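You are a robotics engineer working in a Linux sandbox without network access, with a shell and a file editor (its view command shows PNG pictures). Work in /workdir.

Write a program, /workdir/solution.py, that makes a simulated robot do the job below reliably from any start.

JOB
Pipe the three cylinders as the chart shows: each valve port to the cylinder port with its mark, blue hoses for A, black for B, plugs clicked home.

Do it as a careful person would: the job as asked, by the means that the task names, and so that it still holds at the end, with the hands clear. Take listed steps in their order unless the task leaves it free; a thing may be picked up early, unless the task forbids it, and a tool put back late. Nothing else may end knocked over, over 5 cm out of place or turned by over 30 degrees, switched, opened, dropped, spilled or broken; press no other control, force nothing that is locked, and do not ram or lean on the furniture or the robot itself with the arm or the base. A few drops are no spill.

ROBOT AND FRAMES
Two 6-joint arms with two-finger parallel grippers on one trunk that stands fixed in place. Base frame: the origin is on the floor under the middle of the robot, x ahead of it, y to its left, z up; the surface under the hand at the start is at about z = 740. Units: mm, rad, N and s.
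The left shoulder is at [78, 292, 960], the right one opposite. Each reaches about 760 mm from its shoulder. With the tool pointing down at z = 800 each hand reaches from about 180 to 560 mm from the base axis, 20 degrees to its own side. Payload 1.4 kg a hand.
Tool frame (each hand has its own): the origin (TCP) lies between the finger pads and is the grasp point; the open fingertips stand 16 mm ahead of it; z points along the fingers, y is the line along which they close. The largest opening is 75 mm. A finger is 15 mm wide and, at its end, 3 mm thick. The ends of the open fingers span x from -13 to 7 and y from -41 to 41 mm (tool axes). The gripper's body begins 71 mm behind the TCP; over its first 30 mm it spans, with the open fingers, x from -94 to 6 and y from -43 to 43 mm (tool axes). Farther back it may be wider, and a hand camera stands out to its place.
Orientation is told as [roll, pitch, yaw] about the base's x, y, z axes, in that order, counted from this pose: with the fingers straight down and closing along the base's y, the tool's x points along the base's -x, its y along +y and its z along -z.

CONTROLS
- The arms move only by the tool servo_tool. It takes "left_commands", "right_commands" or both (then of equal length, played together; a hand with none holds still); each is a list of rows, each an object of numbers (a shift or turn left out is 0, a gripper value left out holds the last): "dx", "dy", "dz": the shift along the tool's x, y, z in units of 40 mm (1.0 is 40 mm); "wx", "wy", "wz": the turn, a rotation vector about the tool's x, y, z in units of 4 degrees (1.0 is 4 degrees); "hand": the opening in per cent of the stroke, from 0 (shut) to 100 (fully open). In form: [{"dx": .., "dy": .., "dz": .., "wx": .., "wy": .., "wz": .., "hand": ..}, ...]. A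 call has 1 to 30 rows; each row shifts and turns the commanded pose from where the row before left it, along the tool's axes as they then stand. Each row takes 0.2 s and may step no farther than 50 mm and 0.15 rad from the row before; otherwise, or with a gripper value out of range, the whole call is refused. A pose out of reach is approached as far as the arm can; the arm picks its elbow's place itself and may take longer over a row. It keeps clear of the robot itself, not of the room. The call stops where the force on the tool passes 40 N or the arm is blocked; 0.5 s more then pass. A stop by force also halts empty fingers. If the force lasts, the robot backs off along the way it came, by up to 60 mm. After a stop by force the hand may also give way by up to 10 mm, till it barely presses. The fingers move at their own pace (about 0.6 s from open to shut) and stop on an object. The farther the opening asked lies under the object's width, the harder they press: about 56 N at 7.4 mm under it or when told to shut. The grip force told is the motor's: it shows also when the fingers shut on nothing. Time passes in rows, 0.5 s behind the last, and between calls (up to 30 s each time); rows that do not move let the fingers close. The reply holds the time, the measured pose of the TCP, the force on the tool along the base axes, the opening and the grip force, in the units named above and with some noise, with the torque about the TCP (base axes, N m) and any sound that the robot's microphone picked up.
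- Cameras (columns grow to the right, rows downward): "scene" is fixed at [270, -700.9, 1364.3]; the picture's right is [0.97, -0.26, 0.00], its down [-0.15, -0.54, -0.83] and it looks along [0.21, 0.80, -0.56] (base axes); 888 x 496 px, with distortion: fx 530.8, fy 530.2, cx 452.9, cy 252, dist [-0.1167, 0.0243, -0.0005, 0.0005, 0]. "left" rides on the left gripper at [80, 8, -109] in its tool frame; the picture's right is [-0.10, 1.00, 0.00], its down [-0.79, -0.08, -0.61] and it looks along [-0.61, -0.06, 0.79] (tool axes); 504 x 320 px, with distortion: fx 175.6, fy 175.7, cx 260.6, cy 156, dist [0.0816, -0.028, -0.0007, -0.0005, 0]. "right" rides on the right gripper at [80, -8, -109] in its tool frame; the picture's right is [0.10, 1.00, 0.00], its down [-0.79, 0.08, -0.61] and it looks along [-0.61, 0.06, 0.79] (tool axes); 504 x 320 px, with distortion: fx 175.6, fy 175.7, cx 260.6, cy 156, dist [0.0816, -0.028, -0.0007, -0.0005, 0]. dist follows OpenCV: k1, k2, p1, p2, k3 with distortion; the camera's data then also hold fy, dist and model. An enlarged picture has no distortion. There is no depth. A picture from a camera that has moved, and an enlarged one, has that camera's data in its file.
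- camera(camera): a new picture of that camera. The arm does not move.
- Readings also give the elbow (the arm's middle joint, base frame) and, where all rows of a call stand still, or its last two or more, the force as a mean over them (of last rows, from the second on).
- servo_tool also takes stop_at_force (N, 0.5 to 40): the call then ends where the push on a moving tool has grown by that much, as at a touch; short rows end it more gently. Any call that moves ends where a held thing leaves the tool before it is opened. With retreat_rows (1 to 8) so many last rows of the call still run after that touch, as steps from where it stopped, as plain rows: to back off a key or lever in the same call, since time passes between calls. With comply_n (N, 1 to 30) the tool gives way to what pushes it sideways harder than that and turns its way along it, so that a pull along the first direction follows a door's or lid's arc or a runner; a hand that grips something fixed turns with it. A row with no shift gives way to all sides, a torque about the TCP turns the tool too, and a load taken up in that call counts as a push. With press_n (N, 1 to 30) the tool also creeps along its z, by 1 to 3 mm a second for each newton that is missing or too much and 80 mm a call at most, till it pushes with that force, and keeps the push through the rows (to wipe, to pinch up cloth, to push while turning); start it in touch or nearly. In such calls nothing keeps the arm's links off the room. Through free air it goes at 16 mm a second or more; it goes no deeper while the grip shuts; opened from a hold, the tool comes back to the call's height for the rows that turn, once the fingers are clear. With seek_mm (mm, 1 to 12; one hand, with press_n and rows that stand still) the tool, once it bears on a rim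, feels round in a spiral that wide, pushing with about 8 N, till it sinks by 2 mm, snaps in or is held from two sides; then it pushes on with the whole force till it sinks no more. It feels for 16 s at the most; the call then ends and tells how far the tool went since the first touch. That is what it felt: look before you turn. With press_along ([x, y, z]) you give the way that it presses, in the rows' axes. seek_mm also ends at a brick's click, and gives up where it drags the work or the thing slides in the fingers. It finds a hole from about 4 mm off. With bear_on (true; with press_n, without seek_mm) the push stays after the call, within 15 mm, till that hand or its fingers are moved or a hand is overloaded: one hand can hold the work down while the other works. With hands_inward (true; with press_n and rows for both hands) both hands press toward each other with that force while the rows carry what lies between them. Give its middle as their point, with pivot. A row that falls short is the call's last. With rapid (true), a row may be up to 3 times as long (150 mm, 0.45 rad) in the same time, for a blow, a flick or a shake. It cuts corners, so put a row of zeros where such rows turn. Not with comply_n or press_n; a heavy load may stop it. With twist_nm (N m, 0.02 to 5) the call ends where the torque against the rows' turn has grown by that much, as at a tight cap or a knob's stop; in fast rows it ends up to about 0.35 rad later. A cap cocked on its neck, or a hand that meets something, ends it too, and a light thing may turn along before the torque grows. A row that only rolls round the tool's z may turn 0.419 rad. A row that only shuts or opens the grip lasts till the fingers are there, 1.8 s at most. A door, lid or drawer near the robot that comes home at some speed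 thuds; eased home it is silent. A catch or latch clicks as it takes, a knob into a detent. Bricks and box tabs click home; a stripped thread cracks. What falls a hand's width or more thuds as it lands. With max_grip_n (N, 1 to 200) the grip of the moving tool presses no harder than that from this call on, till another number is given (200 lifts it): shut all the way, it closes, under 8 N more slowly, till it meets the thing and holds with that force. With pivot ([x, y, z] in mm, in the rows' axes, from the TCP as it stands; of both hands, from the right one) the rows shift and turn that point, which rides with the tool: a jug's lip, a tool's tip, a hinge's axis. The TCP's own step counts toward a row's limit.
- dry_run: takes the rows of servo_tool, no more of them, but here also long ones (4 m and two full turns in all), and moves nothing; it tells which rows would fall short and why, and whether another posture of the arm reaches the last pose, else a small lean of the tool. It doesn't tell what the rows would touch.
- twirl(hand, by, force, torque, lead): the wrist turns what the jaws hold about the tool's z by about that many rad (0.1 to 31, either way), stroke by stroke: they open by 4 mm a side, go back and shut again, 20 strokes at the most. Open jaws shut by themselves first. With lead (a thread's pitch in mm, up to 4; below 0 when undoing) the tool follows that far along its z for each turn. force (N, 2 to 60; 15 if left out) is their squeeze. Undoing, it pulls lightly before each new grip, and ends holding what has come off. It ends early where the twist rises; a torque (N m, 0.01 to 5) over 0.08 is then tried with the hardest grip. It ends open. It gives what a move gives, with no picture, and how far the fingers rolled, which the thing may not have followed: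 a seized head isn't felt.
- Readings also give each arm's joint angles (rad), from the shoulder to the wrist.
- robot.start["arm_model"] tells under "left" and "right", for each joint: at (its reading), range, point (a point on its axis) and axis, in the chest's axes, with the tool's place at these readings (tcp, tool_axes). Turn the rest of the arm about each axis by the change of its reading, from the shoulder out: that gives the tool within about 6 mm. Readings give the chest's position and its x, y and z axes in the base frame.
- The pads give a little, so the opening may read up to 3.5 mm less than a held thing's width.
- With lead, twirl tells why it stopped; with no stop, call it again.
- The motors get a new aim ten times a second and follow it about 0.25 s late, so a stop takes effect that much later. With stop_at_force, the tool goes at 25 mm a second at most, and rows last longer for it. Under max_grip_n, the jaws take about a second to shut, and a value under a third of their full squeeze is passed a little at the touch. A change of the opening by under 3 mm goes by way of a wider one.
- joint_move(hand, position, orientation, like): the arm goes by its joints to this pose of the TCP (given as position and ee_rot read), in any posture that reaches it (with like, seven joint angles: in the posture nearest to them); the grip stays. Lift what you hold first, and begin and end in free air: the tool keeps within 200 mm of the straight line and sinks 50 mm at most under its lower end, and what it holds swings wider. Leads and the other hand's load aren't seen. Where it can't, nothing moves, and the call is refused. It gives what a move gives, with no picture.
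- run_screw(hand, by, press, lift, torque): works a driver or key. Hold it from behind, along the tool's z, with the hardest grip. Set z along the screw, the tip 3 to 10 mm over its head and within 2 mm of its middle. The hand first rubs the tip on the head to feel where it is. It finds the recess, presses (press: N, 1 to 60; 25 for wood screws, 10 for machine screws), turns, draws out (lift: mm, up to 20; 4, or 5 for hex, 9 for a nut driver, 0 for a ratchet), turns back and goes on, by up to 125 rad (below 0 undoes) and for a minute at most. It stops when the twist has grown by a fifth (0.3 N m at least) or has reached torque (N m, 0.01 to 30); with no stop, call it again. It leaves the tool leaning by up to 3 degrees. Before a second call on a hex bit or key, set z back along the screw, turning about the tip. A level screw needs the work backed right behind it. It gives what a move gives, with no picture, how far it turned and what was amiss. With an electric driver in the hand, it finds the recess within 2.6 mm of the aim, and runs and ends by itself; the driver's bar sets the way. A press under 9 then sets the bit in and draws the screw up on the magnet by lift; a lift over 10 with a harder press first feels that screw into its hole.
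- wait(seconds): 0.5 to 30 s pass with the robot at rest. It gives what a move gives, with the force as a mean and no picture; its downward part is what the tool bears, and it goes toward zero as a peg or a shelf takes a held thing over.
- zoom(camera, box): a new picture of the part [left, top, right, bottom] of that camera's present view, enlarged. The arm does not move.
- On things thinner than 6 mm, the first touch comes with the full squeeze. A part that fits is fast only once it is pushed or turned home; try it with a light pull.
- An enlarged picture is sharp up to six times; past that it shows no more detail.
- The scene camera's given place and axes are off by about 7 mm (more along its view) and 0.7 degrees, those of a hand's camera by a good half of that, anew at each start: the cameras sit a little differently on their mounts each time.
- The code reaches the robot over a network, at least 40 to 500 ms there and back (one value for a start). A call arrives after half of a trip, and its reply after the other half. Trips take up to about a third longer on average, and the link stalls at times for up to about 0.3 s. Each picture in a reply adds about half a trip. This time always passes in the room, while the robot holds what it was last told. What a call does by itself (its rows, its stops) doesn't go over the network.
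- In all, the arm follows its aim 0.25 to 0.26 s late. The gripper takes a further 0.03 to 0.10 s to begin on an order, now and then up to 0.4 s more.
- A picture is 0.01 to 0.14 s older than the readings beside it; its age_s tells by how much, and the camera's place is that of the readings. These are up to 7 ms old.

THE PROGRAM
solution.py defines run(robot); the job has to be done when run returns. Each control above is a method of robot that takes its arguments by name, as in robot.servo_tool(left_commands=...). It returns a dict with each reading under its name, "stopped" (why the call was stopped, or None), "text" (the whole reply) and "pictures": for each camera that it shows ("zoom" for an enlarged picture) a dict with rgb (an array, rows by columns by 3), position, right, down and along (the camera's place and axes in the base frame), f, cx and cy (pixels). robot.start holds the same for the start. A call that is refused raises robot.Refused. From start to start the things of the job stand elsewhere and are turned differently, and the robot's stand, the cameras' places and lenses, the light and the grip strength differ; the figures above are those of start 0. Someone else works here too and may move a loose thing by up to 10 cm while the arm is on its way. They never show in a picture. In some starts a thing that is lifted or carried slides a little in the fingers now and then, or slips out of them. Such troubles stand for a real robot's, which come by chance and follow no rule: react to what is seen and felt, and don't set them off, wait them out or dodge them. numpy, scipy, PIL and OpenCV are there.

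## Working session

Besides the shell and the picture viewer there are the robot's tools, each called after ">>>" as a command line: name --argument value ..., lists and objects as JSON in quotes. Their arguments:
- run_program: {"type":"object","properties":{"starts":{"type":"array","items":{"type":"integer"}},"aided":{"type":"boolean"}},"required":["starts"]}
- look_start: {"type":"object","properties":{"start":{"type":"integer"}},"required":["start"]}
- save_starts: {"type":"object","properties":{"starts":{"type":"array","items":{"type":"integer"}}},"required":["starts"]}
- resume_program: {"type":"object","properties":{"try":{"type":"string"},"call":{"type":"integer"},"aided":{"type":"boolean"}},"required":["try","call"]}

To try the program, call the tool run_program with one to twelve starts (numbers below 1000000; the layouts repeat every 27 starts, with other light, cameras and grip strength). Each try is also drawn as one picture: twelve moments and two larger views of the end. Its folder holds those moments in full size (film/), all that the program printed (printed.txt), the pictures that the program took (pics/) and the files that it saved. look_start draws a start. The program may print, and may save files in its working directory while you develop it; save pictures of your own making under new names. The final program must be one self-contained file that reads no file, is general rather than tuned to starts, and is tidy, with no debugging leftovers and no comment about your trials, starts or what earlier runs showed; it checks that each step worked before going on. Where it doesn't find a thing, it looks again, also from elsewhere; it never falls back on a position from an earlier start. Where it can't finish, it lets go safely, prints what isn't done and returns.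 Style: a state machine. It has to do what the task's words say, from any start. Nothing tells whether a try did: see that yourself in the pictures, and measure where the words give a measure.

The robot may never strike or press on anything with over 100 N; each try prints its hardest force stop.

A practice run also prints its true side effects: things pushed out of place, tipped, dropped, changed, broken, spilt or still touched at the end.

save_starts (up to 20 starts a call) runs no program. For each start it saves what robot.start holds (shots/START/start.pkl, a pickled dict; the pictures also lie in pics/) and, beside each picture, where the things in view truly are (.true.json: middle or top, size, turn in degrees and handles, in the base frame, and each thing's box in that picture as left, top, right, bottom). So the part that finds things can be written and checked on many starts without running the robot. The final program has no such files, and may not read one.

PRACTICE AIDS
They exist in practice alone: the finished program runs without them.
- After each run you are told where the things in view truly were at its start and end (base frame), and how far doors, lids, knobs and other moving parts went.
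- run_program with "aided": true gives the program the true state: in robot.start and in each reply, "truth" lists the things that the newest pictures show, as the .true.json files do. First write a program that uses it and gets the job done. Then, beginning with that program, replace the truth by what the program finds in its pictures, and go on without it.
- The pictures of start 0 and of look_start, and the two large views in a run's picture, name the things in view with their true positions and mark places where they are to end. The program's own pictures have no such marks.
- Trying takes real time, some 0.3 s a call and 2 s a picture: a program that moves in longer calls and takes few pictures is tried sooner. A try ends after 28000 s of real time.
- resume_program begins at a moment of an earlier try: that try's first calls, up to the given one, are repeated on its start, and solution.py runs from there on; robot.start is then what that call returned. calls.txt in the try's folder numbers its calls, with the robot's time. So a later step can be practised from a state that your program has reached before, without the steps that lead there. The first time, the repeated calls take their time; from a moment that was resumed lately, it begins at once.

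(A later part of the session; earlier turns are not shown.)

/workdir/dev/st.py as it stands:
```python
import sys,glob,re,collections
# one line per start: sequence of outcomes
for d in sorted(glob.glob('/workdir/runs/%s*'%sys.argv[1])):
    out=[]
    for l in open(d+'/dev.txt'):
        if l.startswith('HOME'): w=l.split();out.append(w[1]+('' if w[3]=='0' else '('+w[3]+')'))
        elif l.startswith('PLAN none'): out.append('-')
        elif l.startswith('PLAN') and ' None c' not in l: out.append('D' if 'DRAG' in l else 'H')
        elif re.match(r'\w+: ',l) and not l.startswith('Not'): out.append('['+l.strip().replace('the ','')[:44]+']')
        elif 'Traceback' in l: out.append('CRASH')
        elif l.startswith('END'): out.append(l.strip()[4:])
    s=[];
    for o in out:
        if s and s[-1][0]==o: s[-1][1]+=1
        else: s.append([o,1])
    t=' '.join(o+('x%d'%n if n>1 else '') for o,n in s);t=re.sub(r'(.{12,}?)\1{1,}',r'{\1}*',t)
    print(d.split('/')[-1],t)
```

```bash
cd /workdir/dev && cat src/e_table.py; awk 'length>120{print FILENAME": "FNR": "length}' src/*.py
```

```text
# ---------------------------------------------------------------- the table: plugs and hoses

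PLUG_HEIGHT = 8.0
HEX_END = 13.0
STEM_TIP = 27.0
BOOT_END = 22.0
HOSE_LENGTH = 413.0
TRACE_STEP = 5.0
NO_LINK = 40.0
UNLINKED = 10.0
SURE_LINK = 8.0


@dataclass(eq=False)
class Plug:
    """A loose plug: where the middle of its hexagon is, the way its stem points and how far it dips."""
    colour: str
    place: np.ndarray
    heading: float
    score: float = 0.0
    height: float = PLUG_HEIGHT
    dip: float = 0.0
    SPAN = 10.0

    def pose(self):
        return frame([*self.place, self.height], rotation(Z * self.heading) @ rotation(Y * self.dip))

    def point(self, along):
        return self.place + along * np.array([np.cos(self.heading), np.sin(self.heading)])

    def distances(self, places):
        """How far the places are from the plug's axis, between its boot and its stem."""
        local = (places - self.place) @ rotation(Z * self.heading)[:2, :2]
        return np.hypot(local[:, 0] - np.clip(local[:, 0], -BOOT_END, STEM_TIP - 6), local[:, 1])


class Piece(Plug):
    """A short piece of hose, to be taken like a plug."""
    SPAN = 2.0


def patch(along, across):
    return np.array([(x, y) for x in along for y in across], float)


def ramp(values, low, high):
    return np.clip((values - low) / (high - low), 0, 1)


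class TableMap:
    """The table from above, a millimetre a pixel, sorted by colour into layers.
    Where several pictures show a spot, the first one counts."""

    PARTS = (('hose', 2.0, patch((-20, -18, -16, -14.5), (-3.5, 0, 3.5))),
             ('hose', 1.0, patch((-31, -28, -25), (-1, 1))),
             ('steel', 2.0, patch((-10, -5, 0, 5, 10), (-6, -3, 0, 3, 6))),
             ('brass', 1.5, patch((17, 20, 23), (-1.8, 0, 1.8))),
             ('table', 0.6, patch((20, 24, 28), (-7, 7))),
             ('table', 0.5, patch((-8, 0, 8), (-13, 13))),
             ('table', 0.5, patch((-30, -26), (-7, 7))),
             ('table', 0.5, patch((32, 35), (-2, 2))))

    def __init__(self, views, low, high):
        self.low, self.eye = np.array(low, float), views[0][1][:3, 3]
        xs, ys = np.meshgrid(np.arange(low[0], high[0]), np.arange(low[1], high[1]), indexing='ij')
        points = np.dstack([xs, ys, np.full(xs.shape, PLUG_HEIGHT)])
        bare = (xs < -3) | (np.abs(ys) > 445)
        colour, self.known = np.ones(points.shape, np.float32), np.zeros(xs.shape, bool)
        for picture, camera in views:
            local = carried(inverse(camera), points)
            pixels = picture.pixels(local).astype(np.float32)
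            shown = picture.shows(pixels, 1) & bare & (local[..., 2] > 20)
            if shown.any():
                tile = cv2.remap(picture.rgb, pixels, None, cv2.INTER_LINEAR) + 8
                fresh = shown & ~self.known
                colour[fresh] = tile[fresh] / np.median(tile[shown], axis=0)
                self.known |= shown
        self.front = self.front_edge(np.log(colour))
        self.known &= xs > self.front + 2
        colour[~self.known] = 1.0
        small = np.clip(100 * colour[::2, ::2], 1, 255).astype(np.uint8)
        ground = cv2.resize(cv2.medianBlur(small, 31), xs.shape[::-1]).astype(np.float32) / 100
        self.known &= np.abs(np.log(ground)).max(2) < 0.7
        red, green, blue = cv2.split(np.log(colour / ground))
        light, cold = (red + green) / 2, blue - red
        hose = ramp(cold, 0.45, 0.85)
        thing = np.maximum(ramp(np.abs(light), 0.15, 0.4), ramp(np.abs(cold), 0.07, 0.17))
        self.layers = {'blue': hose, 'black': ramp(-light, 0.5, 0.9) * (1 - hose), 'table': 1 - thing,
                       'steel': thing * (1 - hose) * ramp(cold, -0.2, -0.05) * (1 - 0.6 * ramp(-light, 1.0, 1.4)),
                       'brass': np.maximum(ramp(-cold, 0.03, 0.18), 0.35 * thing * (1 - ramp(cold, 0.0, 0.12)))}
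        for name in self.layers:
            self.layers[name][~self.known] = 0.7 if name == 'table' else 0.15

    def front_edge(self, colour):
        """The x at which the table ends towards the robot, or the map does."""
        alike = self.known & (np.abs(colour[..., 1]) < 0.4) & (np.abs(colour[..., 0] - colour[..., 2]) < 0.12)
        bare_rows = alike.sum(1) > 0.2 * self.known.sum(1)
        beyond = np.flatnonzero(np.convolve(bare_rows, np.ones(12))[:int(max(-200 - self.low[0], 0))] == 0)
        return self.low[0] + beyond.max(initial=0)

    def sample(self, layer, places, outside=0.0):
        layer = self.layers[layer] if isinstance(layer, str) else layer
        index = np.moveaxis(places - self.low, -1, 0)
        return map_coordinates(layer, index, order=1, cval=outside)

    def paint(self, layer, routes, value, width):
        cv2.polylines(layer, [np.int32(route - self.low)[:, ::-1].copy() for route in routes], False, value, width)

    def plug_scores(self, colour, poses):
        """How much the map looks like a plug at each (x, y, heading), from 0 to 1."""
        along = np.c_[np.cos(poses[:, 2]), np.sin(poses[:, 2])][:, None]
        across = along[..., ::-1] * [-1, 1]
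        total = 0.0
        for layer, weight, points in self.PARTS:
            places = poses[:, None, :2] + along * points[:, :1] + across * points[:, 1:]
            share = self.sample(colour if layer == 'hose' else layer, places).mean(1)
            floor = 0.3 if layer == 'table' else 0.05
            total = total + weight * np.log(floor + (1 - floor) * share)
        return np.exp(total / sum(part[1] for part in self.PARTS))

    def plugs(self, colour, random):
        """All that looks like a plug of this colour, the likeliest first."""
        boots = np.argwhere(cv2.blur(self.layers[colour], (7, 7))[::2, ::2] > 0.62) * 2 + self.low
        if not len(boots):
            return []
        headings = np.tile(np.arange(36) * np.pi / 18, len(boots))
        ways = np.c_[np.cos(headings), np.sin(headings)]
        poses = np.c_[np.repeat(boots, 36, axis=0) + 17 * ways, headings]
        brass = cv2.blur(self.layers['brass'], (5, 5))
        poses = poses[self.sample(brass, poses[:, :2] + 20 * ways) > 0.08]
        scores, found = self.plug_scores(colour, poses), []
        while len(poses) and scores.max() > 0.25 and len(found) < 14:
            best = poses[scores.argmax()]
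            for size in (2.0, 1.5, 1.0, 0.7):
                trials = best + random.normal(size=(150, 3)) * size * [1, 1, 0.05]
                best = trials[np.argsort(-self.plug_scores(colour, trials))[:10]].mean(0)
            apart = np.linalg.norm(poses[:, :2] - poses[scores.argmax(), :2], axis=1) > 11
            poses, scores = poses[apart], scores[apart]
            found.append(Plug(colour, best[:2], wrapped(best[2]), self.plug_scores(colour, best[None])[0]))
        return [plug for plug in found if plug.place[0] < -8]

    def centred(self, piece):
        """A piece of hose, shifted sideways to where its hose shows."""
        shifts, across = np.arange(-30, 31), np.array([-np.sin(piece.heading), np.cos(piece.heading)])
        places = np.array([piece.point(along) for along in range(-9, 10, 3)]) + shifts[:, None, None] * across
        shares = np.convolve(self.sample(piece.colour, places).mean(1), np.ones(5) / 5, 'same')
        return replace(piece, place=piece.place + shifts[(shares - np.abs(shifts) / 120).argmax()] * across)

    def spot(self, point):
        """Where a point above the table shows on the map."""
        return (self.eye + (point - self.eye) * (self.eye[2] - PLUG_HEIGHT) / (self.eye[2] - point[2]))[:2]

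    def draped(self, hose):
        """Where a hose truly runs, and how high: where it hangs from a port, it shows too far from the eye."""
        lengths, rise = TRACE_STEP * np.arange(len(hose.route)), np.zeros(len(hose.route))
        for end, along in zip(hose.ends, (lengths, lengths[::-1])):
            if end in PORTS:
                height = PORTS[end][2] - PLUG_HEIGHT
                rise += height * np.maximum(1 - (along / (135 + 0.8 * height)) ** 2, 0) ** 2
        return hose.route + np.outer(rise, [1, 1]) * (self.eye[:2] - hose.route) / (self.eye[2] - PLUG_HEIGHT), rise

    def outlet(self, end):
        """Where the hose leaves a loose plug, or the plug in a port, and the way it runs from there."""
        if isinstance(end, Plug):
            return np.r_[end.point(-BOOT_END), end.heading + np.pi]
        return np.r_[self.spot(carried(home_pose(end), -X * BOOT_END)), np.pi]

    def gaps(self, colour, taken):
        """For each spot, what it costs to suppose that a hose of this colour passes there, if others take these routes."""
        own = ramp(cv2.GaussianBlur(self.layers[colour], (0, 0), 1.0), 0.05, 0.5)
        self.paint(own, taken, 0.3, 9)
        likelihood = np.maximum(own, 0.25 * np.maximum(1 - self.layers['table'], ~self.known))
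        likelihood[:int(self.front + 3 - self.low[0])] = 0.85
        return -1.5 * np.log(0.01 + likelihood)


class Trace:
    """Every way that a hose may take on the map from one of its ends, in even steps. Each state is a
    place and a heading, with its cost over the best one of its step and the state that it came from."""

    TURNS = np.array([0, 0.06, -0.06, 0.14, -0.14, 0.26, -0.26, 0.45, -0.45])

    def __init__(self, table, colour, end, taken=()):
        self.table, self.end, self.gaps = table, end, table.gaps(colour, taken)
        bend = 1.5 * np.log(1 + (self.TURNS / 0.17) ** 2) + (self.TURNS / 0.4) ** 4
        states = table.outlet(end) + grid((-2, 0, 2), (-2, 0, 2), (-0.3, 0, 0.3))
        costs, earlier = np.zeros(len(states)), 0
        steps = [(states, costs, costs, np.full(len(states), -1))]
        for length in np.arange(TRACE_STEP, HOSE_LENGTH + 90, TRACE_STEP):
            parents = np.repeat(np.arange(len(states)), len(self.TURNS))
            headings = (states[:, 2:] + self.TURNS).ravel()
            ways = TRACE_STEP * np.c_[np.cos(headings), np.sin(headings)]
            places = states[parents, :2] + ways
            costs = (costs[:, None] + bend).ravel() + sum(
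                table.sample(self.gaps, np.maximum(places - back * ways, table.low), outside=2.0) for back in (0, 0.5)) / 2
            order = np.argsort(costs)
            cells = np.round(np.c_[places / 2, wrapped(headings) / 0.12])[order] @ [1e6, 1e3, 1]
            kept = order[np.sort(np.unique(cells, return_index=True)[1])[:900]]
            kept = kept[costs[kept] < costs.min() + NO_LINK]
            parents, earlier = parents[kept] + earlier, earlier + len(states)
            states, costs = np.c_[places, headings][kept], costs[kept] - costs.min()
            steps.append((states, costs, np.full(len(kept), length), parents))
        self.states, self.costs, self.lengths, self.parents = map(np.concatenate, zip(*steps))

    def route(self, index):
        indices = [index]
        while self.parents[indices[-1]] >= 0:
            indices.append(self.parents[indices[-1]])
        return self.states[indices[::-1], :2]

    def to(self, other):
        """How badly the map agrees with a hose to that other end, and its route."""
        loose = isinstance(self.end, Plug) and isinstance(other, Plug)
        expected, leeway = (HOSE_LENGTH, 8) if loose else (HOSE_LENGTH + 10, 18)
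        miss = self.states - self.table.outlet(other)
        total = self.costs + (miss[:, :2] ** 2).sum(1) / 32 + 2 * wrapped(miss[:, 2] + np.pi) ** 2
        total = total + np.hypot(1, (self.lengths - expected) / leeway) ** 2 / 2
        too_far = np.linalg.norm(miss[0, :2]) > expected + 2 * leeway
        return min(total.min(), NO_LINK) + NO_LINK * too_far, self.route(total.argmin())

    def onward(self):
        """The likeliest route, as far as the hose shows on the table."""
        route = self.route((self.costs + np.abs(self.lengths - HOSE_LENGTH + 40)).argmin())
        faint = np.convolve(self.table.sample(self.gaps, route, outside=2.0) > 0.9, np.ones(9), 'valid') == 9
        return route[:next((k for k in np.flatnonzero(faint) if k > 12), len(route))]


@dataclass(eq=False)
class Hose:
    """A hose's ends (a loose plug, a port, or None if it is not found), its route on the map, and
    by what margin the ends belong together."""
    ends: tuple
    route: np.ndarray
    margin: float = 0.0

    def reversed(self):
        return Hose(self.ends[::-1], self.route[::-1], self.margin)

    def is_loose(self):
        return not any(end in PORTS for end in self.ends)

    def holds(self, thing):
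        """Whether this plug, or piece of hose, is part of the hose."""
        return (any(likeness(thing, end) > 0.95 for end in self.ends)
                or (self.route == thing.place).all(1).any())


def home_pose(port):
    """The pose of a plug that is home in the port."""
    return frame(PORTS[port] - X * HEX_END)


def pairings(indices, single):
    """Every way to pair the indices off that leaves at most so many single."""
    if len(indices) < 2:
        return [[]] if len(indices) <= single else []
    first, rest = indices[0], indices[1:]
    return (pairings(rest, single - 1) if single else []) + [
        [(first, other)] + pairs for other in rest for pairs in pairings([k for k in rest if k != other], single)]


def best_pairs(costs, unseen):
    """The likeliest pairing of the ends in sight, each pair with how much worse the best one without it is."""
    options = sorted((sum(costs[pair] - UNLINKED for pair in pairs), pairs)
                     for pairs in pairings(list(range(len(costs))), unseen))
    least, best = options[0]
    return [(*pair, next((cost - least for cost, pairs in options if pair not in pairs), NO_LINK)) for pair in best]


def likeness(one, other):
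    """From 0 to 1: how nearly two ends lie alike."""
    if isinstance(one, Plug) and isinstance(other, Plug):
        apart = np.hypot(np.linalg.norm(one.place - other.place), 25 * wrapped(one.heading - other.heading))
        return (one.colour == other.colour) / (1 + (apart / 40) ** 2)
    return float(one == other)


def find_hoses(tables, colour, ends, unseen, earlier, loops):
    """Joins the ends of one colour into hoses, by the maps and by which ends belonged together earlier."""
    traces = [[Trace(table, colour, end) for end in ends] for table in tables]
    costs, routes = np.full((len(ends), len(ends)), np.inf), {}
    for row in traces:
        for i, j in combinations(range(len(ends)), 2):
            (there, route), (back, return_route) = row[i].to(ends[j]), row[j].to(ends[i])
            if (there + back) / 2 < costs[i, j]:
                costs[i, j], routes[i, j] = (there + back) / 2, route if there < back else return_route[::-1]
    fitted = np.array([not isinstance(end, Plug) for end in ends], bool)
    for hose in earlier:
        first, second = (np.array([likeness(old, end) for end in ends]) for old in hose.ends)
        others = fitted & (first + second == 0)
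        known = np.outer(first, second) - np.outer(others, np.maximum(first, second) ** 2)
        costs = costs - (known + known.T) * min(hose.margin, 15)
    hoses = [Hose((ends[i], ends[j]), routes[i, j], margin) for i, j, margin in best_pairs(costs, unseen)
             if margin > SURE_LINK or isinstance(ends[i], Plug) and isinstance(ends[j], Plug)]
    taken = [hose.route for hose in loops + hoses]
    return hoses + [Hose((end, None), Trace(tables[0], colour, end, taken).onward()) for end in ends
                    if not any(end in hose.ends for hose in hoses)]


def find_loops(table, plugged):
    """The hoses that have both plugs home."""
    return [Hose((port, other_port(port)), Trace(table, colour_of(port), port).to(other_port(port))[1])
            for port in plugged if port[0] == 'valve' and other_port(port) in plugged]


def remembered(hoses, earlier):
    """The hoses with both ends found, and those of the earlier ones that they say nothing about."""
    whole = [hose for hose in hoses if hose.ends[1] is not None]
    return whole + [old for old in earlier if all(
        likeness(end, other) < 0.7 for end in old.ends for hose in whole for other in hose.ends)]


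def stands_apart(plug, others):
    """Whether the plug does not mostly lie within one of the others."""
    spine = np.array([plug.point(along) for along in np.linspace(-BOOT_END, HEX_END, 8)])
    return all((other.distances(spine) < 10.5).mean() < 0.5 for other in others)


src/b_arm.py: 218: 124
src/e_table.py: 169: 123
src/e_table.py: 195: 123
src/e_zplug.py: 9: 124
src/e_zplug.py: 70: 134
src/e_zplug.py: 118: 125
src/f_plan.py: 94: 129
src/f_plan.py: 153: 122
src/f_plan.py: 249: 125
src/f_plan.py: 259: 121
src/f_plan.py: 283: 124
src/f_plan.py: 291: 121
src/f_plan.py: 308: 124
src/f_plan.py: 326: 124
src/f_plan.py: 357: 130
src/f_plan.py: 370: 127
src/f_plan.py: 372: 121
src/f_plan.py: 386: 122
src/g_job.py: 43: 123
src/g_job.py: 301: 123
src/g_job.py: 403: 126
src/g_job.py: 438: 125
```

```bash
cd /workdir && python3 -c "import solution" && grep -n "tugged" solution.py && cp solution.py dev/sol039.py; df -h /workdir | tail -1
```

```text
181:        self.towing, self.tugged = False, False
196:        self.tugged |= 'pop' in heard
1628:            self.arm.tugged |= self.arm.towing and self.arm.opening > 2 and bool(self.plugged)
1707:        if len(self.plugged) == len(PORTS) or any(arm.tugged for arm in self.arms):
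1958:            arm.tugged = False
/dev/vda        252G   12G   70G  14% /
```

>>> run_program --starts '[50,51,56,57,58,59,60,62,63,64]'

```text
start 50: the program ran to its end; ended at 1491 s after 745 calls; force stops 1, the hardest at 40 N; side effects: none; picture: runs/039_start50/film.png
truly, at the start (base frame, mm): blue air hose middle [271.0, -53.0, 743.0]; blue hose plug middle [263.0, 176.0, 748.0], turned 2.0 degrees; blue hose plug middle [280.0, -281.0, 748.0], turned -178.0 degrees; black air hose middle [292.0, 51.0, 743.0]; black hose plug middle [287.0, 279.0, 748.0], turned 1.0 degrees; black hose plug middle [296.0, -178.0, 748.0], turned -179.0 degrees; blue air hose middle [339.0, -47.0, 743.0]; blue hose plug middle [333.0, 181.0, 748.0], turned 2.0 degrees; blue hose plug middle [350.0, -274.0, 748.0], turned -169.0 degrees; black air hose middle [357.0, 22.0, 743.0]; black hose plug middle [350.0, 250.0, 748.0], turned 0.0 degrees; black hose plug middle [392.0, -202.0, 748.0], turned -162.0 degrees; blue air hose middle [408.0, -85.0, 744.0]; blue hose plug middle [433.0, 140.0, 748.0], turned -16.0 degrees; blue hose plug middle [414.0, -313.0, 748.0], turned -179.0 degrees; black air hose middle [409.0, 0.0, 743.0]
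truly, at the end (base frame, mm): blue air hose middle [363.0, 68.0, 795.0]; blue hose plug middle [445.0, 19.0, 790.0], turned -90.0 degrees; blue hose plug middle [495.0, 72.0, 868.0], turned -90.0 degrees; black air hose middle [370.0, -93.0, 825.0]; black hose plug middle [445.0, -19.0, 790.0], turned -90.0 degrees; black hose plug middle [495.0, -72.0, 868.0], turned -91.0 degrees; blue air hose middle [330.0, 139.0, 766.0]; blue hose plug middle [445.0, 95.0, 790.0], turned -90.0 degrees; blue hose plug middle [445.0, 200.0, 790.0], turned -90.0 degrees; black air hose middle [352.0, 198.0, 763.0]; black hose plug middle [445.0, 57.0, 790.0], turned -90.0 degrees; black hose plug middle [445.0, 345.0, 790.0], turned -90.0 degrees; blue air hose middle [333.0, -134.0, 763.0]; blue hose plug middle [446.0, -200.0, 790.0], turned -90.0 degrees; blue hose plug middle [445.0, -57.0, 790.0], turned -90.0 degrees; black air hose middle [342.0, -219.0, 766.0]
12 plugged

start 51: the program ran to its end; ended at 1711 s after 880 calls; force stops 0; side effects: none; picture: runs/039_start51/film.png
truly, at the start (base frame, mm): blue air hose middle [273.0, -105.0, 743.0]; blue hose plug middle [267.0, 123.0, 748.0], turned 2.0 degrees; blue hose plug middle [279.0, -334.0, 748.0], turned -178.0 degrees; black air hose middle [320.0, -9.0, 743.0]; black hose plug middle [328.0, 219.0, 748.0], turned -2.0 degrees; black hose plug middle [311.0, -238.0, 748.0], turned 178.0 degrees; blue air hose middle [332.0, -135.0, 744.0]; blue hose plug middle [312.0, 93.0, 748.0], turned 5.0 degrees; blue hose plug middle [346.0, -363.0, 748.0], turned -177.0 degrees; black air hose middle [443.0, 85.0, 743.0]; black hose plug middle [443.0, 314.0, 748.0], turned 0.0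 degrees; black hose plug middle [443.0, -143.0, 748.0], turned -180.0 degrees; blue air hose middle [411.0, -110.0, 744.0]; blue hose plug middle [398.0, 118.0, 748.0], turned 1.0 degrees; blue hose plug middle [409.0, -337.0, 748.0], turned -178.0 degrees; black air hose middle [399.0, -33.0, 743.0]
truly, at the end (base frame, mm): blue air hose middle [331.0, 88.0, 763.0]; blue hose plug middle [445.0, 150.0, 790.0], turned -90.0 degrees; blue hose plug middle [445.0, 45.0, 790.0], turned -90.0 degrees; black air hose middle [364.0, -121.0, 799.0]; black hose plug middle [495.0, -122.0, 868.0], turned -90.0 degrees; black hose plug middle [445.0, -69.0, 790.0], turned -90.0 degrees; blue air hose middle [364.0, 19.0, 802.0]; blue hose plug middle [445.0, -31.0, 790.0], turned -90.0 degrees; blue hose plug middle [495.0, 22.0, 868.0], turned -90.0 degrees; black air hose middle [344.0, -265.0, 763.0]; black hose plug middle [445.0, -395.0, 790.0], turned -90.0 degrees; black hose plug middle [445.0, -145.0, 790.0], turned -90.0 degrees; blue air hose middle [338.0, -199.0, 764.0]; blue hose plug middle [445.0, -250.0, 790.0], turned -89.0 degrees; blue hose plug middle [445.0, -107.0, 790.0], turned -90.0 degrees; black air hose middle [353.0, 148.0, 762.0]
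12 plugged

start 56: the program ran to its end; ended at 1501 s after 771 calls; force stops 0; side effects: none; picture: runs/039_start56/film.png
truly, at the start (base frame, mm): blue air hose middle [276.0, -170.0, 743.0]; blue hose plug middle [261.0, 58.0, 748.0], turned 4.0 degrees; blue hose plug middle [290.0, -398.0, 748.0], turned -176.0 degrees; black air hose middle [292.0, -39.0, 743.0]; black hose plug middle [286.0, 190.0, 748.0], turned 1.0 degrees; black hose plug middle [297.0, -267.0, 748.0], turned -179.0 degrees; blue air hose middle [344.0, -187.0, 743.0]; blue hose plug middle [335.0, 41.0, 748.0], turned 2.0 degrees; blue hose plug middle [352.0, -415.0, 748.0], turned -178.0 degrees; black air hose middle [371.0, -27.0, 743.0]; black hose plug middle [374.0, 202.0, 748.0], turned -1.0 degrees; black hose plug middle [369.0, -255.0, 748.0], turned 179.0 degrees; blue air hose middle [391.0, -176.0, 743.0]; blue hose plug middle [391.0, 52.0, 748.0], turned 0.0 degrees; blue hose plug middle [392.0, -405.0, 748.0], turned -180.0 degrees; black air hose middle [423.0, -17.0, 743.0]
truly, at the end (base frame, mm): blue air hose middle [364.0, -28.0, 795.0]; blue hose plug middle [445.0, -81.0, 790.0], turned -91.0 degrees; blue hose plug middle [495.0, -28.0, 868.0], turned -90.0 degrees; black air hose middle [362.0, -166.0, 797.0]; black hose plug middle [445.0, -119.0, 790.0], turned -90.0 degrees; black hose plug middle [495.0, -172.0, 868.0], turned -91.0 degrees; blue air hose middle [330.0, 59.0, 765.0]; blue hose plug middle [445.0, -5.0, 790.0], turned -90.0 degrees; blue hose plug middle [445.0, 100.0, 790.0], turned -90.0 degrees; black air hose middle [353.0, 101.0, 763.0]; black hose plug middle [445.0, -43.0, 790.0], turned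 -90.0 degrees; black hose plug middle [445.0, 245.0, 790.0], turned -90.0 degrees; blue air hose middle [330.0, -224.0, 764.0]; blue hose plug middle [445.0, -300.0, 790.0], turned -90.0 degrees; blue hose plug middle [445.0, -157.0, 790.0], turned -90.0 degrees; black air hose middle [344.0, -321.0, 764.0]
12 plugged

start 57: the program ran to its end; ended at 3108 s after 1482 calls; force stops 2, the hardest at 40 N; side effects: none; picture: runs/039_start57/film.png
truly, at the start (base frame, mm): blue air hose middle [242.0, -48.0, 743.0]; blue hose plug middle [244.0, 181.0, 748.0], turned 0.0 degrees; blue hose plug middle [240.0, -276.0, 748.0], turned 180.0 degrees; black air hose middle [299.0, -5.0, 744.0]; black hose plug middle [332.0, 208.0, 748.0], turned -28.0 degrees; black hose plug middle [378.0, -207.0, 749.0], turned -140.0 degrees; blue air hose middle [320.0, -92.0, 743.0]; blue hose plug middle [335.0, 132.0, 748.0], turned 11.0 degrees; blue hose plug middle [295.0, -316.0, 748.0], turned -174.0 degrees; black air hose middle [396.0, 62.0, 743.0]; black hose plug middle [430.0, 288.0, 748.0], turned -9.0 degrees; black hose plug middle [361.0, -164.0, 748.0], turned 172.0 degrees; blue air hose middle [426.0, -160.0, 743.0]; blue hose plug middle [443.0, 67.0, 748.0], turned -6.0 degrees; blue hose plug middle [412.0, -389.0, 748.0], turned 176.0 degrees; black air hose middle [425.0, -22.0, 743.0]
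truly, at the end (base frame, mm): blue air hose middle [421.0, 152.0, 807.0]; blue hose plug middle [445.0, 45.0, 790.0], turned -90.0 degrees; blue hose plug middle [445.0, 150.0, 790.0], turned 90.0 degrees; black air hose middle [430.0, -120.0, 825.0]; black hose plug middle [495.0, -122.0, 868.0], turned 90.0 degrees; black hose plug middle [445.0, -69.0, 790.0], turned -90.0 degrees; blue air hose middle [366.0, 12.0, 792.0]; blue hose plug middle [495.0, 22.0, 868.0], turned -90.0 degrees; blue hose plug middle [445.0, -31.0, 790.0], turned -90.0 degrees; black air hose middle [355.0, -251.0, 776.0]; black hose plug middle [445.0, -395.0, 790.0], turned 88.0 degrees; black hose plug middle [446.0, -145.0, 790.0], turned -90.0 degrees; blue air hose middle [343.0, -210.0, 765.0]; blue hose plug middle [446.0, -250.0, 790.0], turned -89.0 degrees; blue hose plug middle [446.0, -107.0, 790.0], turned -90.0 degrees; black air hose middle [353.0, 148.0, 763.0]
12 plugged

start 58: the program ran to its end; ended at 1266 s after 765 calls; force stops 0; side effects: none; picture: runs/039_start58/film.png
truly, at the start (base frame, mm): blue air hose middle [254.0, -239.0, 743.0]; blue hose plug middle [247.0, -11.0, 748.0], turned 2.0 degrees; blue hose plug middle [260.0, -468.0, 748.0], turned -178.0 degrees; black air hose middle [283.0, -55.0, 743.0]; black hose plug middle [319.0, 170.0, 748.0], turned -9.0 degrees; black hose plug middle [230.0, -277.0, 748.0], turned 159.0 degrees; blue air hose middle [431.0, -264.0, 743.0]; blue hose plug middle [439.0, -36.0, 748.0], turned -2.0 degrees; blue hose plug middle [423.0, -492.0, 748.0], turned 178.0 degrees; black air hose middle [360.0, -108.0, 744.0]; black hose plug middle [373.0, 111.0, 748.0], turned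 -23.0 degrees; black hose plug middle [362.0, -328.0, 748.0], turned 161.0 degrees; blue air hose middle [359.0, -201.0, 743.0]; blue hose plug middle [385.0, 23.0, 748.0], turned 7.0 degrees; blue hose plug middle [334.0, -427.0, 748.0], turned 178.0 degrees; black air hose middle [424.0, -50.0, 743.0]
truly, at the end (base frame, mm): blue air hose middle [357.0, -31.0, 819.0]; blue hose plug middle [445.0, -55.0, 790.0], turned -89.0 degrees; blue hose plug middle [445.0, 50.0, 790.0], turned -90.0 degrees; black air hose middle [357.0, 44.0, 763.0]; black hose plug middle [445.0, -93.0, 790.0], turned -90.0 degrees; black hose plug middle [445.0, 195.0, 790.0], turned -90.0 degrees; blue air hose middle [335.0, -293.0, 764.0]; blue hose plug middle [445.0, -350.0, 790.0], turned -90.0 degrees; blue hose plug middle [445.0, -207.0, 790.0], turned -90.0 degrees; black air hose middle [362.0, -216.0, 796.0]; black hose plug middle [445.0, -169.0, 790.0], turned -90.0 degrees; black hose plug middle [495.0, -222.0, 868.0], turned -90.0 degrees; blue air hose middle [364.0, -97.0, 826.0]; blue hose plug middle [445.0, -131.0, 790.0], turned -89.0 degrees; blue hose plug middle [495.0, -78.0, 868.0], turned -90.0 degrees; black air hose middle [342.0, -367.0, 766.0]
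12 plugged

start 59: the program ran to its end; ended at 1748 s after 826 calls; force stops 0; side effects: none; picture: runs/039_start59/film.png
truly, at the start (base frame, mm): blue air hose middle [306.0, -129.0, 743.0]; blue hose plug middle [323.0, 99.0, 748.0], turned -4.0 degrees; blue hose plug middle [289.0, -357.0, 748.0], turned 176.0 degrees; black air hose middle [347.0, 45.0, 743.0]; black hose plug middle [347.0, 273.0, 748.0], turned 0.0 degrees; black hose plug middle [346.0, -184.0, 748.0], turned 180.0 degrees; blue air hose middle [375.0, -79.0, 743.0]; blue hose plug middle [372.0, 150.0, 748.0], turned 1.0 degrees; blue hose plug middle [379.0, -307.0, 748.0], turned -179.0 degrees; black air hose middle [414.0, 112.0, 743.0]; black hose plug middle [409.0, 340.0, 748.0], turned 1.0 degrees; black hose plug middle [418.0, -117.0, 748.0], turned -179.0 degrees; blue air hose middle [454.0, -88.0, 743.0]; blue hose plug middle [431.0, 139.0, 748.0], turned 6.0 degrees; blue hose plug middle [478.0, -315.0, 748.0], turned -174.0 degrees; black air hose middle [473.0, 29.0, 743.0]
truly, at the end (base frame, mm): blue air hose middle [411.0, 68.0, 798.0]; blue hose plug middle [495.0, 19.0, 790.0], turned -90.0 degrees; blue hose plug middle [545.0, 72.0, 868.0], turned -90.0 degrees; black air hose middle [424.0, -93.0, 800.0]; black hose plug middle [495.0, -19.0, 790.0], turned 90.0 degrees; black hose plug middle [545.0, -72.0, 868.0], turned 89.0 degrees; blue air hose middle [378.0, 141.0, 765.0]; blue hose plug middle [495.0, 95.0, 790.0], turned -90.0 degrees; blue hose plug middle [495.0, 200.0, 790.0], turned -90.0 degrees; black air hose middle [394.0, -222.0, 764.0]; black hose plug middle [496.0, -345.0, 790.0], turned -90.0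 degrees; black hose plug middle [496.0, -95.0, 790.0], turned -90.0 degrees; blue air hose middle [386.0, -140.0, 761.0]; blue hose plug middle [496.0, -200.0, 790.0], turned -90.0 degrees; blue hose plug middle [496.0, -57.0, 790.0], turned -90.0 degrees; black air hose middle [403.0, 200.0, 763.0]
12 plugged

start 60: the program ran to its end; ended at 1404 s after 795 calls; force stops 0; side effects: none; picture: runs/039_start60/film.png
truly, at the start (base frame, mm): blue air hose middle [254.0, -64.0, 743.0]; blue hose plug middle [261.0, 164.0, 748.0], turned -2.0 degrees; blue hose plug middle [246.0, -292.0, 748.0], turned 178.0 degrees; black air hose middle [296.0, 26.0, 743.0]; black hose plug middle [292.0, 254.0, 748.0], turned 1.0 degrees; black hose plug middle [299.0, -203.0, 748.0], turned -179.0 degrees; blue air hose middle [313.0, -197.0, 743.0]; blue hose plug middle [340.0, 30.0, 748.0], turned -7.0 degrees; blue hose plug middle [286.0, -424.0, 748.0], turned 173.0 degrees; black air hose middle [365.0, -52.0, 743.0]; black hose plug middle [360.0, 177.0, 748.0], turned 1.0 degrees; black hose plug middle [370.0, -280.0, 748.0], turned -179.0 degrees; blue air hose middle [388.0, -201.0, 743.0]; blue hose plug middle [388.0, 28.0, 748.0], turned 0.0 degrees; blue hose plug middle [388.0, -429.0, 748.0], turned 180.0 degrees; black air hose middle [437.0, -82.0, 743.0]
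truly, at the end (base frame, mm): blue air hose middle [363.0, -30.0, 795.0]; blue hose plug middle [445.0, -81.0, 790.0], turned -90.0 degrees; blue hose plug middle [495.0, -28.0, 868.0], turned -90.0 degrees; black air hose middle [362.0, -146.0, 793.0]; black hose plug middle [445.0, -119.0, 790.0], turned -90.0 degrees; black hose plug middle [495.0, -172.0, 868.0], turned -90.0 degrees; blue air hose middle [331.0, -234.0, 765.0]; blue hose plug middle [445.0, -300.0, 790.0], turned -90.0 degrees; blue hose plug middle [445.0, -157.0, 790.0], turned -90.0 degrees; black air hose middle [353.0, 101.0, 762.0]; black hose plug middle [445.0, -43.0, 790.0], turned -90.0 degrees; black hose plug middle [445.0, 245.0, 790.0], turned -90.0 degrees; blue air hose middle [328.0, 51.0, 764.0]; blue hose plug middle [445.0, -5.0, 790.0], turned -90.0 degrees; blue hose plug middle [445.0, 100.0, 790.0], turned -90.0 degrees; black air hose middle [343.0, -319.0, 764.0]
12 plugged

start 62: the program ran to its end; ended at 2766 s after 1502 calls; force stops 0; side effects: pp black hose1 b on the floor; picture: runs/039_start62/film.png
truly, at the start (base frame, mm): blue air hose middle [324.0, -147.0, 743.0]; blue hose plug middle [297.0, 77.0, 748.0], turned 14.0 degrees; blue hose plug middle [298.0, -372.0, 748.0], turned 167.0 degrees; black air hose middle [319.0, -65.0, 744.0]; black hose plug middle [344.0, 155.0, 748.0], turned 11.0 degrees; black hose plug middle [295.0, -286.0, 748.0], turned -170.0 degrees; blue air hose middle [377.0, -78.0, 743.0]; blue hose plug middle [391.0, 151.0, 748.0], turned -3.0 degrees; blue hose plug middle [363.0, -306.0, 748.0], turned 176.0 degrees; black air hose middle [404.0, -5.0, 743.0]; black hose plug middle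 [399.0, 224.0, 748.0], turned 1.0 degrees; black hose plug middle [409.0, -233.0, 748.0], turned -179.0 degrees; blue air hose middle [446.0, -97.0, 743.0]; blue hose plug middle [444.0, 132.0, 748.0], turned 0.0 degrees; blue hose plug middle [448.0, -325.0, 748.0], turned -180.0 degrees; black air hose middle [486.0, -57.0, 743.0]
truly, at the end (base frame, mm): blue air hose middle [413.0, 18.0, 794.0]; blue hose plug middle [495.0, -31.0, 790.0], turned -90.0 degrees; blue hose plug middle [545.0, 22.0, 868.0], turned -90.0 degrees; black air hose middle [336.0, 175.0, 18.0]; black hose plug middle [291.0, 242.0, 8.0], turned -63.0 degrees; blue air hose middle [383.0, 112.0, 766.0]; blue hose plug middle [495.0, 45.0, 790.0], turned -90.0 degrees; blue hose plug middle [495.0, 150.0, 790.0], turned -90.0 degrees; black air hose middle [394.0, -270.0, 764.0]; black hose plug middle [496.0, -395.0, 790.0], turned -90.0 degrees; black hose plug middle [496.0, -145.0, 790.0], turned -90.0 degrees; blue air hose middle [379.0, -177.0, 765.0]; blue hose plug middle [496.0, -250.0, 790.0], turned -90.0 degrees; blue hose plug middle [496.0, -107.0, 790.0], turned -90.0 degrees; black air hose middle [400.0, 154.0, 765.0]; black hose plug middle [495.0, 8.0, 790.0], turned -92.0 degrees
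10 plugged

start 63: the program ran to its end; ended at 1422 s after 762 calls; force stops 0; side effects: none; picture: runs/039_start63/film.png
truly, at the start (base frame, mm): blue air hose middle [253.0, -151.0, 743.0]; blue hose plug middle [246.0, 77.0, 748.0], turned 2.0 degrees; blue hose plug middle [259.0, -380.0, 748.0], turned 180.0 degrees; black air hose middle [288.0, -25.0, 744.0]; black hose plug middle [333.0, 199.0, 748.0], turned -11.0 degrees; black hose plug middle [235.0, -247.0, 748.0], turned 165.0 degrees; blue air hose middle [327.0, -160.0, 743.0]; blue hose plug middle [327.0, 68.0, 748.0], turned 0.0 degrees; blue hose plug middle [327.0, -389.0, 748.0], turned -180.0 degrees; black air hose middle [376.0, -91.0, 743.0]; black hose plug middle [384.0, 137.0, 748.0], turned -2.0 degrees; black hose plug middle [368.0, -320.0, 748.0], turned 178.0 degrees; blue air hose middle [406.0, -200.0, 743.0]; blue hose plug middle [402.0, 29.0, 748.0], turned 1.0 degrees; blue hose plug middle [410.0, -428.0, 748.0], turned -179.0 degrees; black air hose middle [421.0, -110.0, 743.0]
truly, at the end (base frame, mm): blue air hose middle [363.0, -86.0, 794.0]; blue hose plug middle [445.0, -131.0, 790.0], turned -90.0 degrees; blue hose plug middle [495.0, -78.0, 868.0], turned -89.0 degrees; black air hose middle [362.0, -201.0, 815.0]; black hose plug middle [445.0, -169.0, 790.0], turned -90.0 degrees; black hose plug middle [495.0, -222.0, 868.0], turned -91.0 degrees; blue air hose middle [329.0, -274.0, 765.0]; blue hose plug middle [445.0, -350.0, 790.0], turned -90.0 degrees; blue hose plug middle [445.0, -207.0, 790.0], turned -90.0 degrees; black air hose middle [343.0, -369.0, 764.0]; black hose plug middle [445.0, -495.0, 790.0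], turned -90.0 degrees; black hose plug middle [445.0, -245.0, 790.0], turned -90.0 degrees; blue air hose middle [333.0, -14.0, 764.0]; blue hose plug middle [445.0, -55.0, 790.0], turned -90.0 degrees; blue hose plug middle [445.0, 50.0, 790.0], turned -90.0 degrees; black air hose middle [355.0, 50.0, 762.0]
12 plugged

start 64: the program ran to its end; ended at 4207 s after 1862 calls; force stops 4, the hardest at 40 N; side effects: none; picture: runs/039_start64/film.png
truly, at the start (base frame, mm): blue air hose middle [301.0, -185.0, 744.0]; blue hose plug middle [256.0, 29.0, 748.0], turned -7.0 degrees; blue hose plug middle [354.0, -400.0, 748.0], turned 177.0 degrees; black air hose middle [272.0, -64.0, 743.0]; black hose plug middle [285.0, 164.0, 748.0], turned -3.0 degrees; black hose plug middle [254.0, -291.0, 748.0], turned 176.0 degrees; blue air hose middle [317.0, -89.0, 744.0]; blue hose plug middle [341.0, 138.0, 748.0], turned -6.0 degrees; blue hose plug middle [295.0, -316.0, 748.0], turned 176.0 degrees; black air hose middle [373.0, 74.0, 743.0]; black hose plug middle [380.0, 302.0, 748.0], turned -2.0 degrees; black hose plug middle [366.0, -154.0, 748.0], turned 178.0 degrees; blue air hose middle [383.0, -68.0, 743.0]; blue hose plug middle [386.0, 160.0, 748.0], turned -2.0 degrees; blue hose plug middle [381.0, -297.0, 748.0], turned 180.0 degrees; black air hose middle [430.0, 48.0, 743.0]
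truly, at the end (base frame, mm): blue air hose middle [384.0, 48.0, 808.0]; blue hose plug middle [289.0, 238.0, 748.0], turned -134.0 degrees; blue hose plug middle [493.0, -121.0, 868.0], turned -92.0 degrees; black air hose middle [266.0, -27.0, 724.0]; black hose plug middle [445.0, -69.0, 790.0], turned -90.0 degrees; blue air hose middle [329.0, 95.0, 763.0]; blue hose plug middle [445.0, 45.0, 790.0], turned -90.0 degrees; blue hose plug middle [445.0, 150.0, 790.0], turned -90.0 degrees; black air hose middle [353.0, 150.0, 763.0]; black hose plug middle [445.0, 7.0, 790.0], turned -90.0 degrees; black hose plug middle [445.0, 295.0, 790.0], turned -90.0 degrees; blue air hose middle [348.0, -148.0, 764.0]; blue hose plug middle [445.0, -250.0, 790.0], turned -90.0 degrees; blue hose plug middle [445.0, -107.0, 790.0], turned -91.0 degrees; black air hose middle [344.0, -271.0, 763.0]; black hose plug middle [445.0, -395.0, 790.0], turned -90.0 degrees
10 plugged
```

```bash
cd /workdir/dev; python3 st.py 039 | cut -c1-1500
```

```text
039_start50 v3A c3A v1B c1B v3B c3B H v1A c1A v2A c2A H v2B c2B calls 745 real 2570
039_start51 v3A c3A Hx2 v1B c1B H v3B c3B H v1A c1A v2A c2A(2) Hx2 v2B c2B calls 880 real 2721
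039_start56 v3B c3B v3A c3A H v1B c1B H v1A c1A v2A c2A(2) v2B c2B calls 771 real 2372
039_start57 v3A c3A H v1B c1B H v3B - D - H [pick: plug is not where it was seen] - D - D H [pick: right arm did not get there: stopped i] H c3B Hx3 v1A [pick: plug is not where it was seen] - D - D [back_out: plug does not go into cylinder 1A] c1A v2B Dx4 [seat: v3B stands out inf] D v3B D c2B(2) H v2A c2A calls 1482 real 4658
039_start58 v3A c3A v3B c3B v1B c1B Hx2 v1A(3) c1A v2B c2B D v2A c2A calls 765 real 2133
039_start59 v3A c3A v3B - D c3B Hx2 v1B c1B v1A(2) c1A v2A c2A(1) H v2B(2) c2B calls 826 real 2615
039_start60 v3B c3B v3A c3A(1) v1B c1B H v1A c1A H v2B c2B H v2A c2A(3) calls 795 real 2188
039_start62 v3B c3B v3A c3A v1B c1B [hoist: left arm did not get there: held back] v1A c1A H v2A c2A{ -x5 [survey: no plug can be taken]}* -x2 H [pick: plug is not where it was se{en] -x5 [survey: no plug can be tak}*en] -x3 H [pick: plug is not where it was se{en] -x5 [survey: no plug can be tak}*en] calls 1502 real 4679
039_start63 v3B c3B v3A c3A v1B c1B H v1A(1) c1A v2B [pick: right arm did not get there: stopped i] Dx2 c2B v2A c2A calls 762 real 2229
039_start64 v3B c3B v1B c1B v1A c1A v3A - D{ -x5 [survey: no plug can be taken]}* H c3A v2B c2B H [hoist: left arm did not get there: held back]x8 [seat: c2B stands out 2] [hoist: left arm did not get there: held back] H Dx2 [drag: fingers shut to 7 mm, not on one hose] D [drag: fingers shut to 14 mm, not on one hose] Dx3 [hoist: left arm did not get there: held back] [seat: v3A stands out 4] [seat: v3A stands out 2] [hoist: left arm did not get there: held back]x2 calls 1862 real 5870
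```

View /workdir/runs/039_start57/film.png

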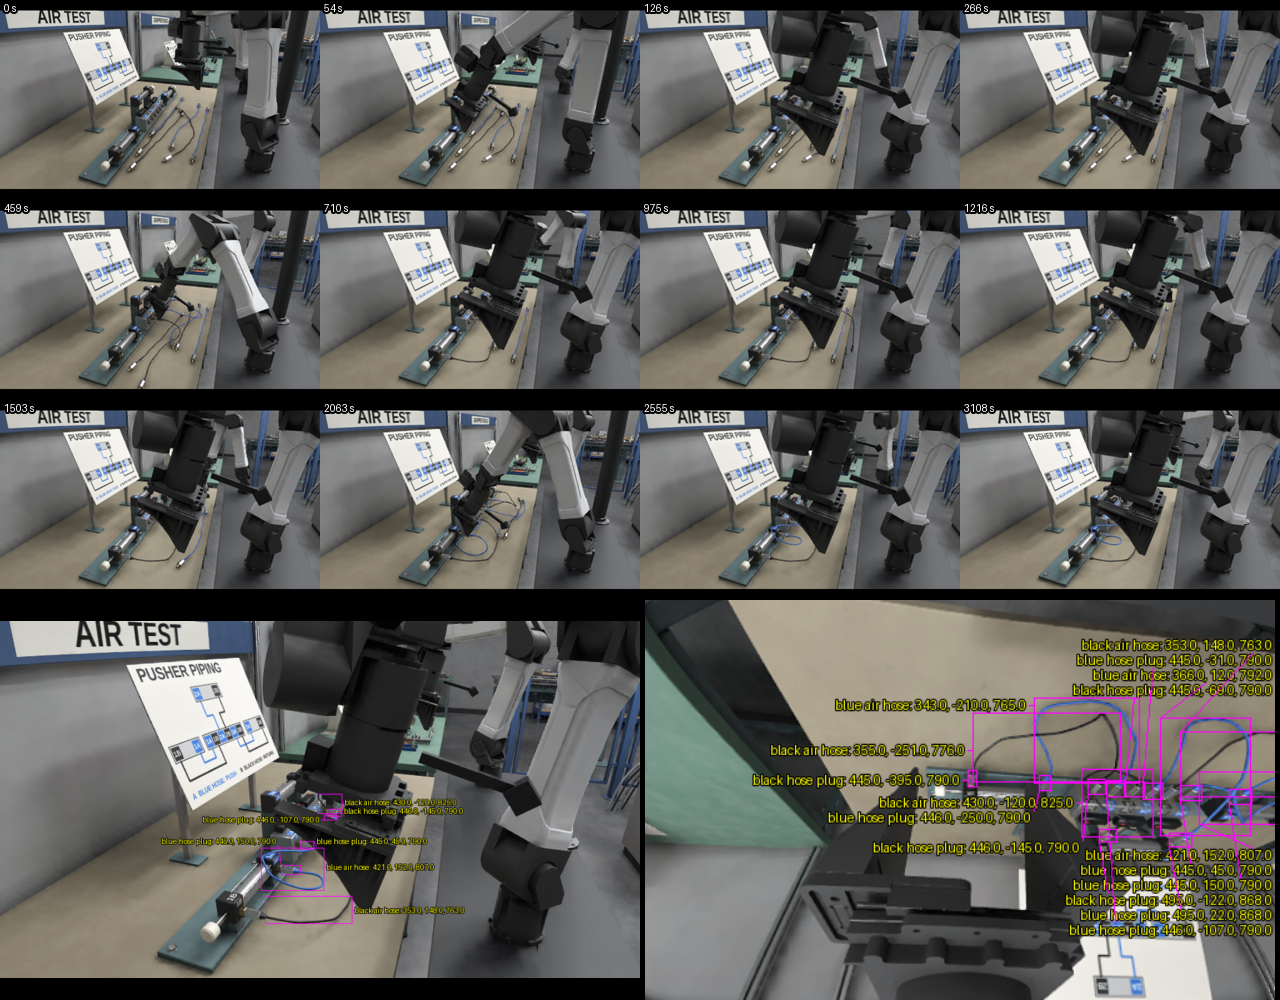

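```bash
cd /workdir/dev && grep -n "^PLAN\|^HOME\|^[a-z_]*: \|extra.*thud\|links" /workdir/runs/039_start62/dev.txt | cut -c1-260 | head -40; cat rv.py | head -40
```

```text
24:PLAN 37s right bla(-109,-181,-88|0.76) sw 0 ln 0 t 30 gc 0.0 -> v3B None c 19 land bla(-105,-460,-90|0.00) pic 58
25:   links blu(-220,126,103|0.96)-blu(-220,-323,-103|0.89):78 blu(-74,181,91|0.94)-blu(-70,-276,-90|0.84):79 blu(-156,-256,-94|0.92)-blu(-127,200,88|0.90):78 bla(-119,274,93|0.86)-bla(-109,-181,-88|0.76):39 bla(-174,204,102|0.85)-bla(-223,-234,-79|0.80):39 bl
44:HOME v3B tries 0 n 1
62:PLAN 0s right bla(-118,-440,-91|0.77) sw 0 ln 0 t 30 gc 0.0 -> c3B None c 0  pic 101
63:   links blu(-130,158,66|0.99)-blu(-157,-294,-97|0.92):98 blu(-221,126,103|0.98)-blu(-220,-323,-103|0.91):98 blu(-75,181,91|0.95)-blu(-69,-276,-90|0.88):99 bla(-222,-237,-83|0.87)-bla(-175,204,102|0.86):54 bla(-118,-440,-91|0.77)-v3B:37 bla(-36,221,91|0.83)
83:HOME c3B tries 0 n 2
91:PLAN 10s right blu(-69,-277,-89|0.86) sw 0 ln 0 t 30 gc 0.0 -> v3A None c 16 land blu(-130,-422,-90|0.00) pic 130
92:   links blu(-130,158,67|0.99)-blu(-156,-293,-97|0.87):114 blu(-220,127,103|0.97)-blu(-221,-322,-104|0.91):110 blu(-74,182,89|0.95)-blu(-69,-277,-89|0.86):110 bla(-174,205,101|0.87)-bla(-222,-237,-83|0.86):93 bla(-36,221,92|0.82)-bla(-28,-233,-87|0.65):93
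111:HOME v3A tries 0 n 3
116:PLAN 0s right blu(-128,-405,-77|0.89) sw 0 ln 0 t 30 gc 0.0 -> c3A None c 0  pic 155
117:   links blu(-130,158,66|0.99)-blu(-159,-294,-89|0.75):108 blu(-220,127,103|0.98)-blu(-220,-322,-103|0.91):108 blu(-128,-405,-77|0.89)-v3A:122 bla(-222,-237,-83|0.88)-bla(-174,206,101|0.86):108 bla(-36,222,90|0.82)-bla(-29,-232,-89|0.64):108
137:HOME c3A tries 0 n 4
167:PLAN 5s left bla(-36,221,92|0.81) sw -12 ln -12 t 30 gc 5.0 -> v1B None c 32 land bla(-105,422,90|0.00) pic 214
168:   links blu(-221,128,104|0.97)-blu(-221,-323,-104|0.91):55 blu(-130,158,67|0.99)-?:0 bla(-175,206,101|0.88)-bla(-222,-237,-83|0.85):15 bla(-36,221,92|0.81)-bla(-156,-291,-95|0.78):15
187:HOME v1B tries 0 n 5
219:PLAN 0s left bla(-97,413,85|0.90) sw 0 ln 0 t 30 gc 0.0 -> c1B None c 0  pic 275
220:   links blu(-220,127,104|0.98)-blu(-220,-324,-103|0.90):55 blu(-130,157,66|0.97)-?:0 bla(-97,413,85|0.90)-v1B:93 bla(-221,-238,-83|0.80)-bla(-158,-292,-91|0.76):93
240:HOME c1B tries 0 n 6
264:PLAN 2s left blu(-129,158,67|0.91) sw 0 ln 0 t 30 gc 19.2 -> v1A None c 35 land blu(-125,425,90|0.00) pic 326
265:   links blu(-220,128,104|0.97)-blu(-220,-323,-104|0.90):113 blu(-129,158,67|0.91)-blu(-155,-291,-96|0.79):113 bla(-221,-238,-83|0.78)-?:0
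271:hoist: the left arm did not get there: held back
291:PLAN 4s left blu(-112,215,71|0.97) sw 0 ln 0 t 30 gc 0.0 -> v1A None c 15 land blu(-125,425,90|0.00) pic 363
292:   links blu(-221,128,104|0.98)-blu(-220,-323,-104|0.91):103 blu(-112,215,71|0.97)-blu(-151,-237,-91|0.86):103 bla(-222,-237,-83|0.84)-bla(-175,203,102|0.80):40
311:HOME v1A tries 0 n 7
316:PLAN 2s left blu(-104,423,73|0.90) sw 0 ln 0 t 30 gc 0.0 -> c1A None c 0  pic 388
317:   links blu(-220,128,103|0.97)-blu(-220,-324,-103|0.90):120 blu(-104,423,73|0.90)-v1A:120 bla(-221,-238,-84|0.79)-bla(-174,203,102|0.76):40
336:HOME c1A tries 0 n 8
341:PLAN 11s right blu(-220,127,104|0.97) sw 0 ln 0 t 30 gc 1.3 -> v2A blu(-110,30,35|0.00) c 37  pic 413
342:   links blu(-220,127,104|0.97)-blu(-220,-324,-103|0.90):40 bla(-175,205,102|0.78)-bla(-221,-238,-83|0.78):40
350:PLAN 6s left blu(-101,34,19|0.91) sw 0 ln 0 t 30 gc 0.2 -> v2A None c 25 land blu(-130,384,90|0.00) pic 426
351:   links blu(-101,34,19|0.91)-blu(-215,-359,-94|0.89):40 bla(-223,-245,-95|0.83)-bla(-174,206,102|0.80):40
357:   extra 569 {'heard': 'thud, thud'}
371:HOME v2A tries 0 n 9
385:PLAN 1s left blu(-138,386,78|0.92) sw 0 ln 0 t 30 gc 0.0 -> c2A None c 0  pic 463
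386:   links blu(-138,386,78|0.92)-v2A:40
405:HOME c2A tries 0 n 10
419:PLAN none 1 pic 500
420:   links
438:PLAN none 2 pic 529
439:   links
from fake import *
import re
# rv.py run:from:count  maps at each PLAN with the logged move
ims=[]
for arg in sys.argv[1:]:
    n,k,c=arg.split(':');R=Run(n);S=surveys(R);L=[l for l in open(R.dir+'/dev.txt') if re.match(r'PLAN \d',l) and int(l.split()[-1])>=int(k)][:int(c)]
    for l in L:
        no=int(l.split()[-1]);first=[s for s in S if s<=no][-1];prev=[s for s in S if s<first]
        pl=[i for i in R.kind('plan') if i<no];t=open(R.dir+'/dev.txt').read();before=t[:t.index(l)].split('\n');none=[b for b in before if b.startswith('PLAN')][-1:]
        if none and none[0].startswith('PLAN none'): first=[s for s in S if s<=no][-1-int(none[0].split()[2])]
        M=survey_at(R,first);im=mapimg(M,[],1.0,rgbmap(M));pts=[np.array(m,float) for m in re.findall(r'\((-?\d+),(-?\d+),',l)]
        for ends,route,m in R.get(pl[-1])['hoses']:
            if any(e is not None and isinstance(e[1],str) for e in ends):
                for q in route[::2]: cv2.circle(im,M.f(q),1,(0,255,255),-1)
        cv2.circle(im,M.f(pts[0]),12,(0,0,255),1)
        if len(pts)>1: cv2.arrowedLine(im,M.f(pts[0]),M.f(pts[1]),(0,0,255),1,tipLength=.05)
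        im=label(im[:305,20:-20],n+' '+re.sub(r'\|[\d.]+','',l[9:-1]));ims.append(cv2.resize(im,None,fx=.72,fy=.72,interpolation=cv2.INTER_AREA))
mont(ims,'/workdir/v/a.png',2)
```

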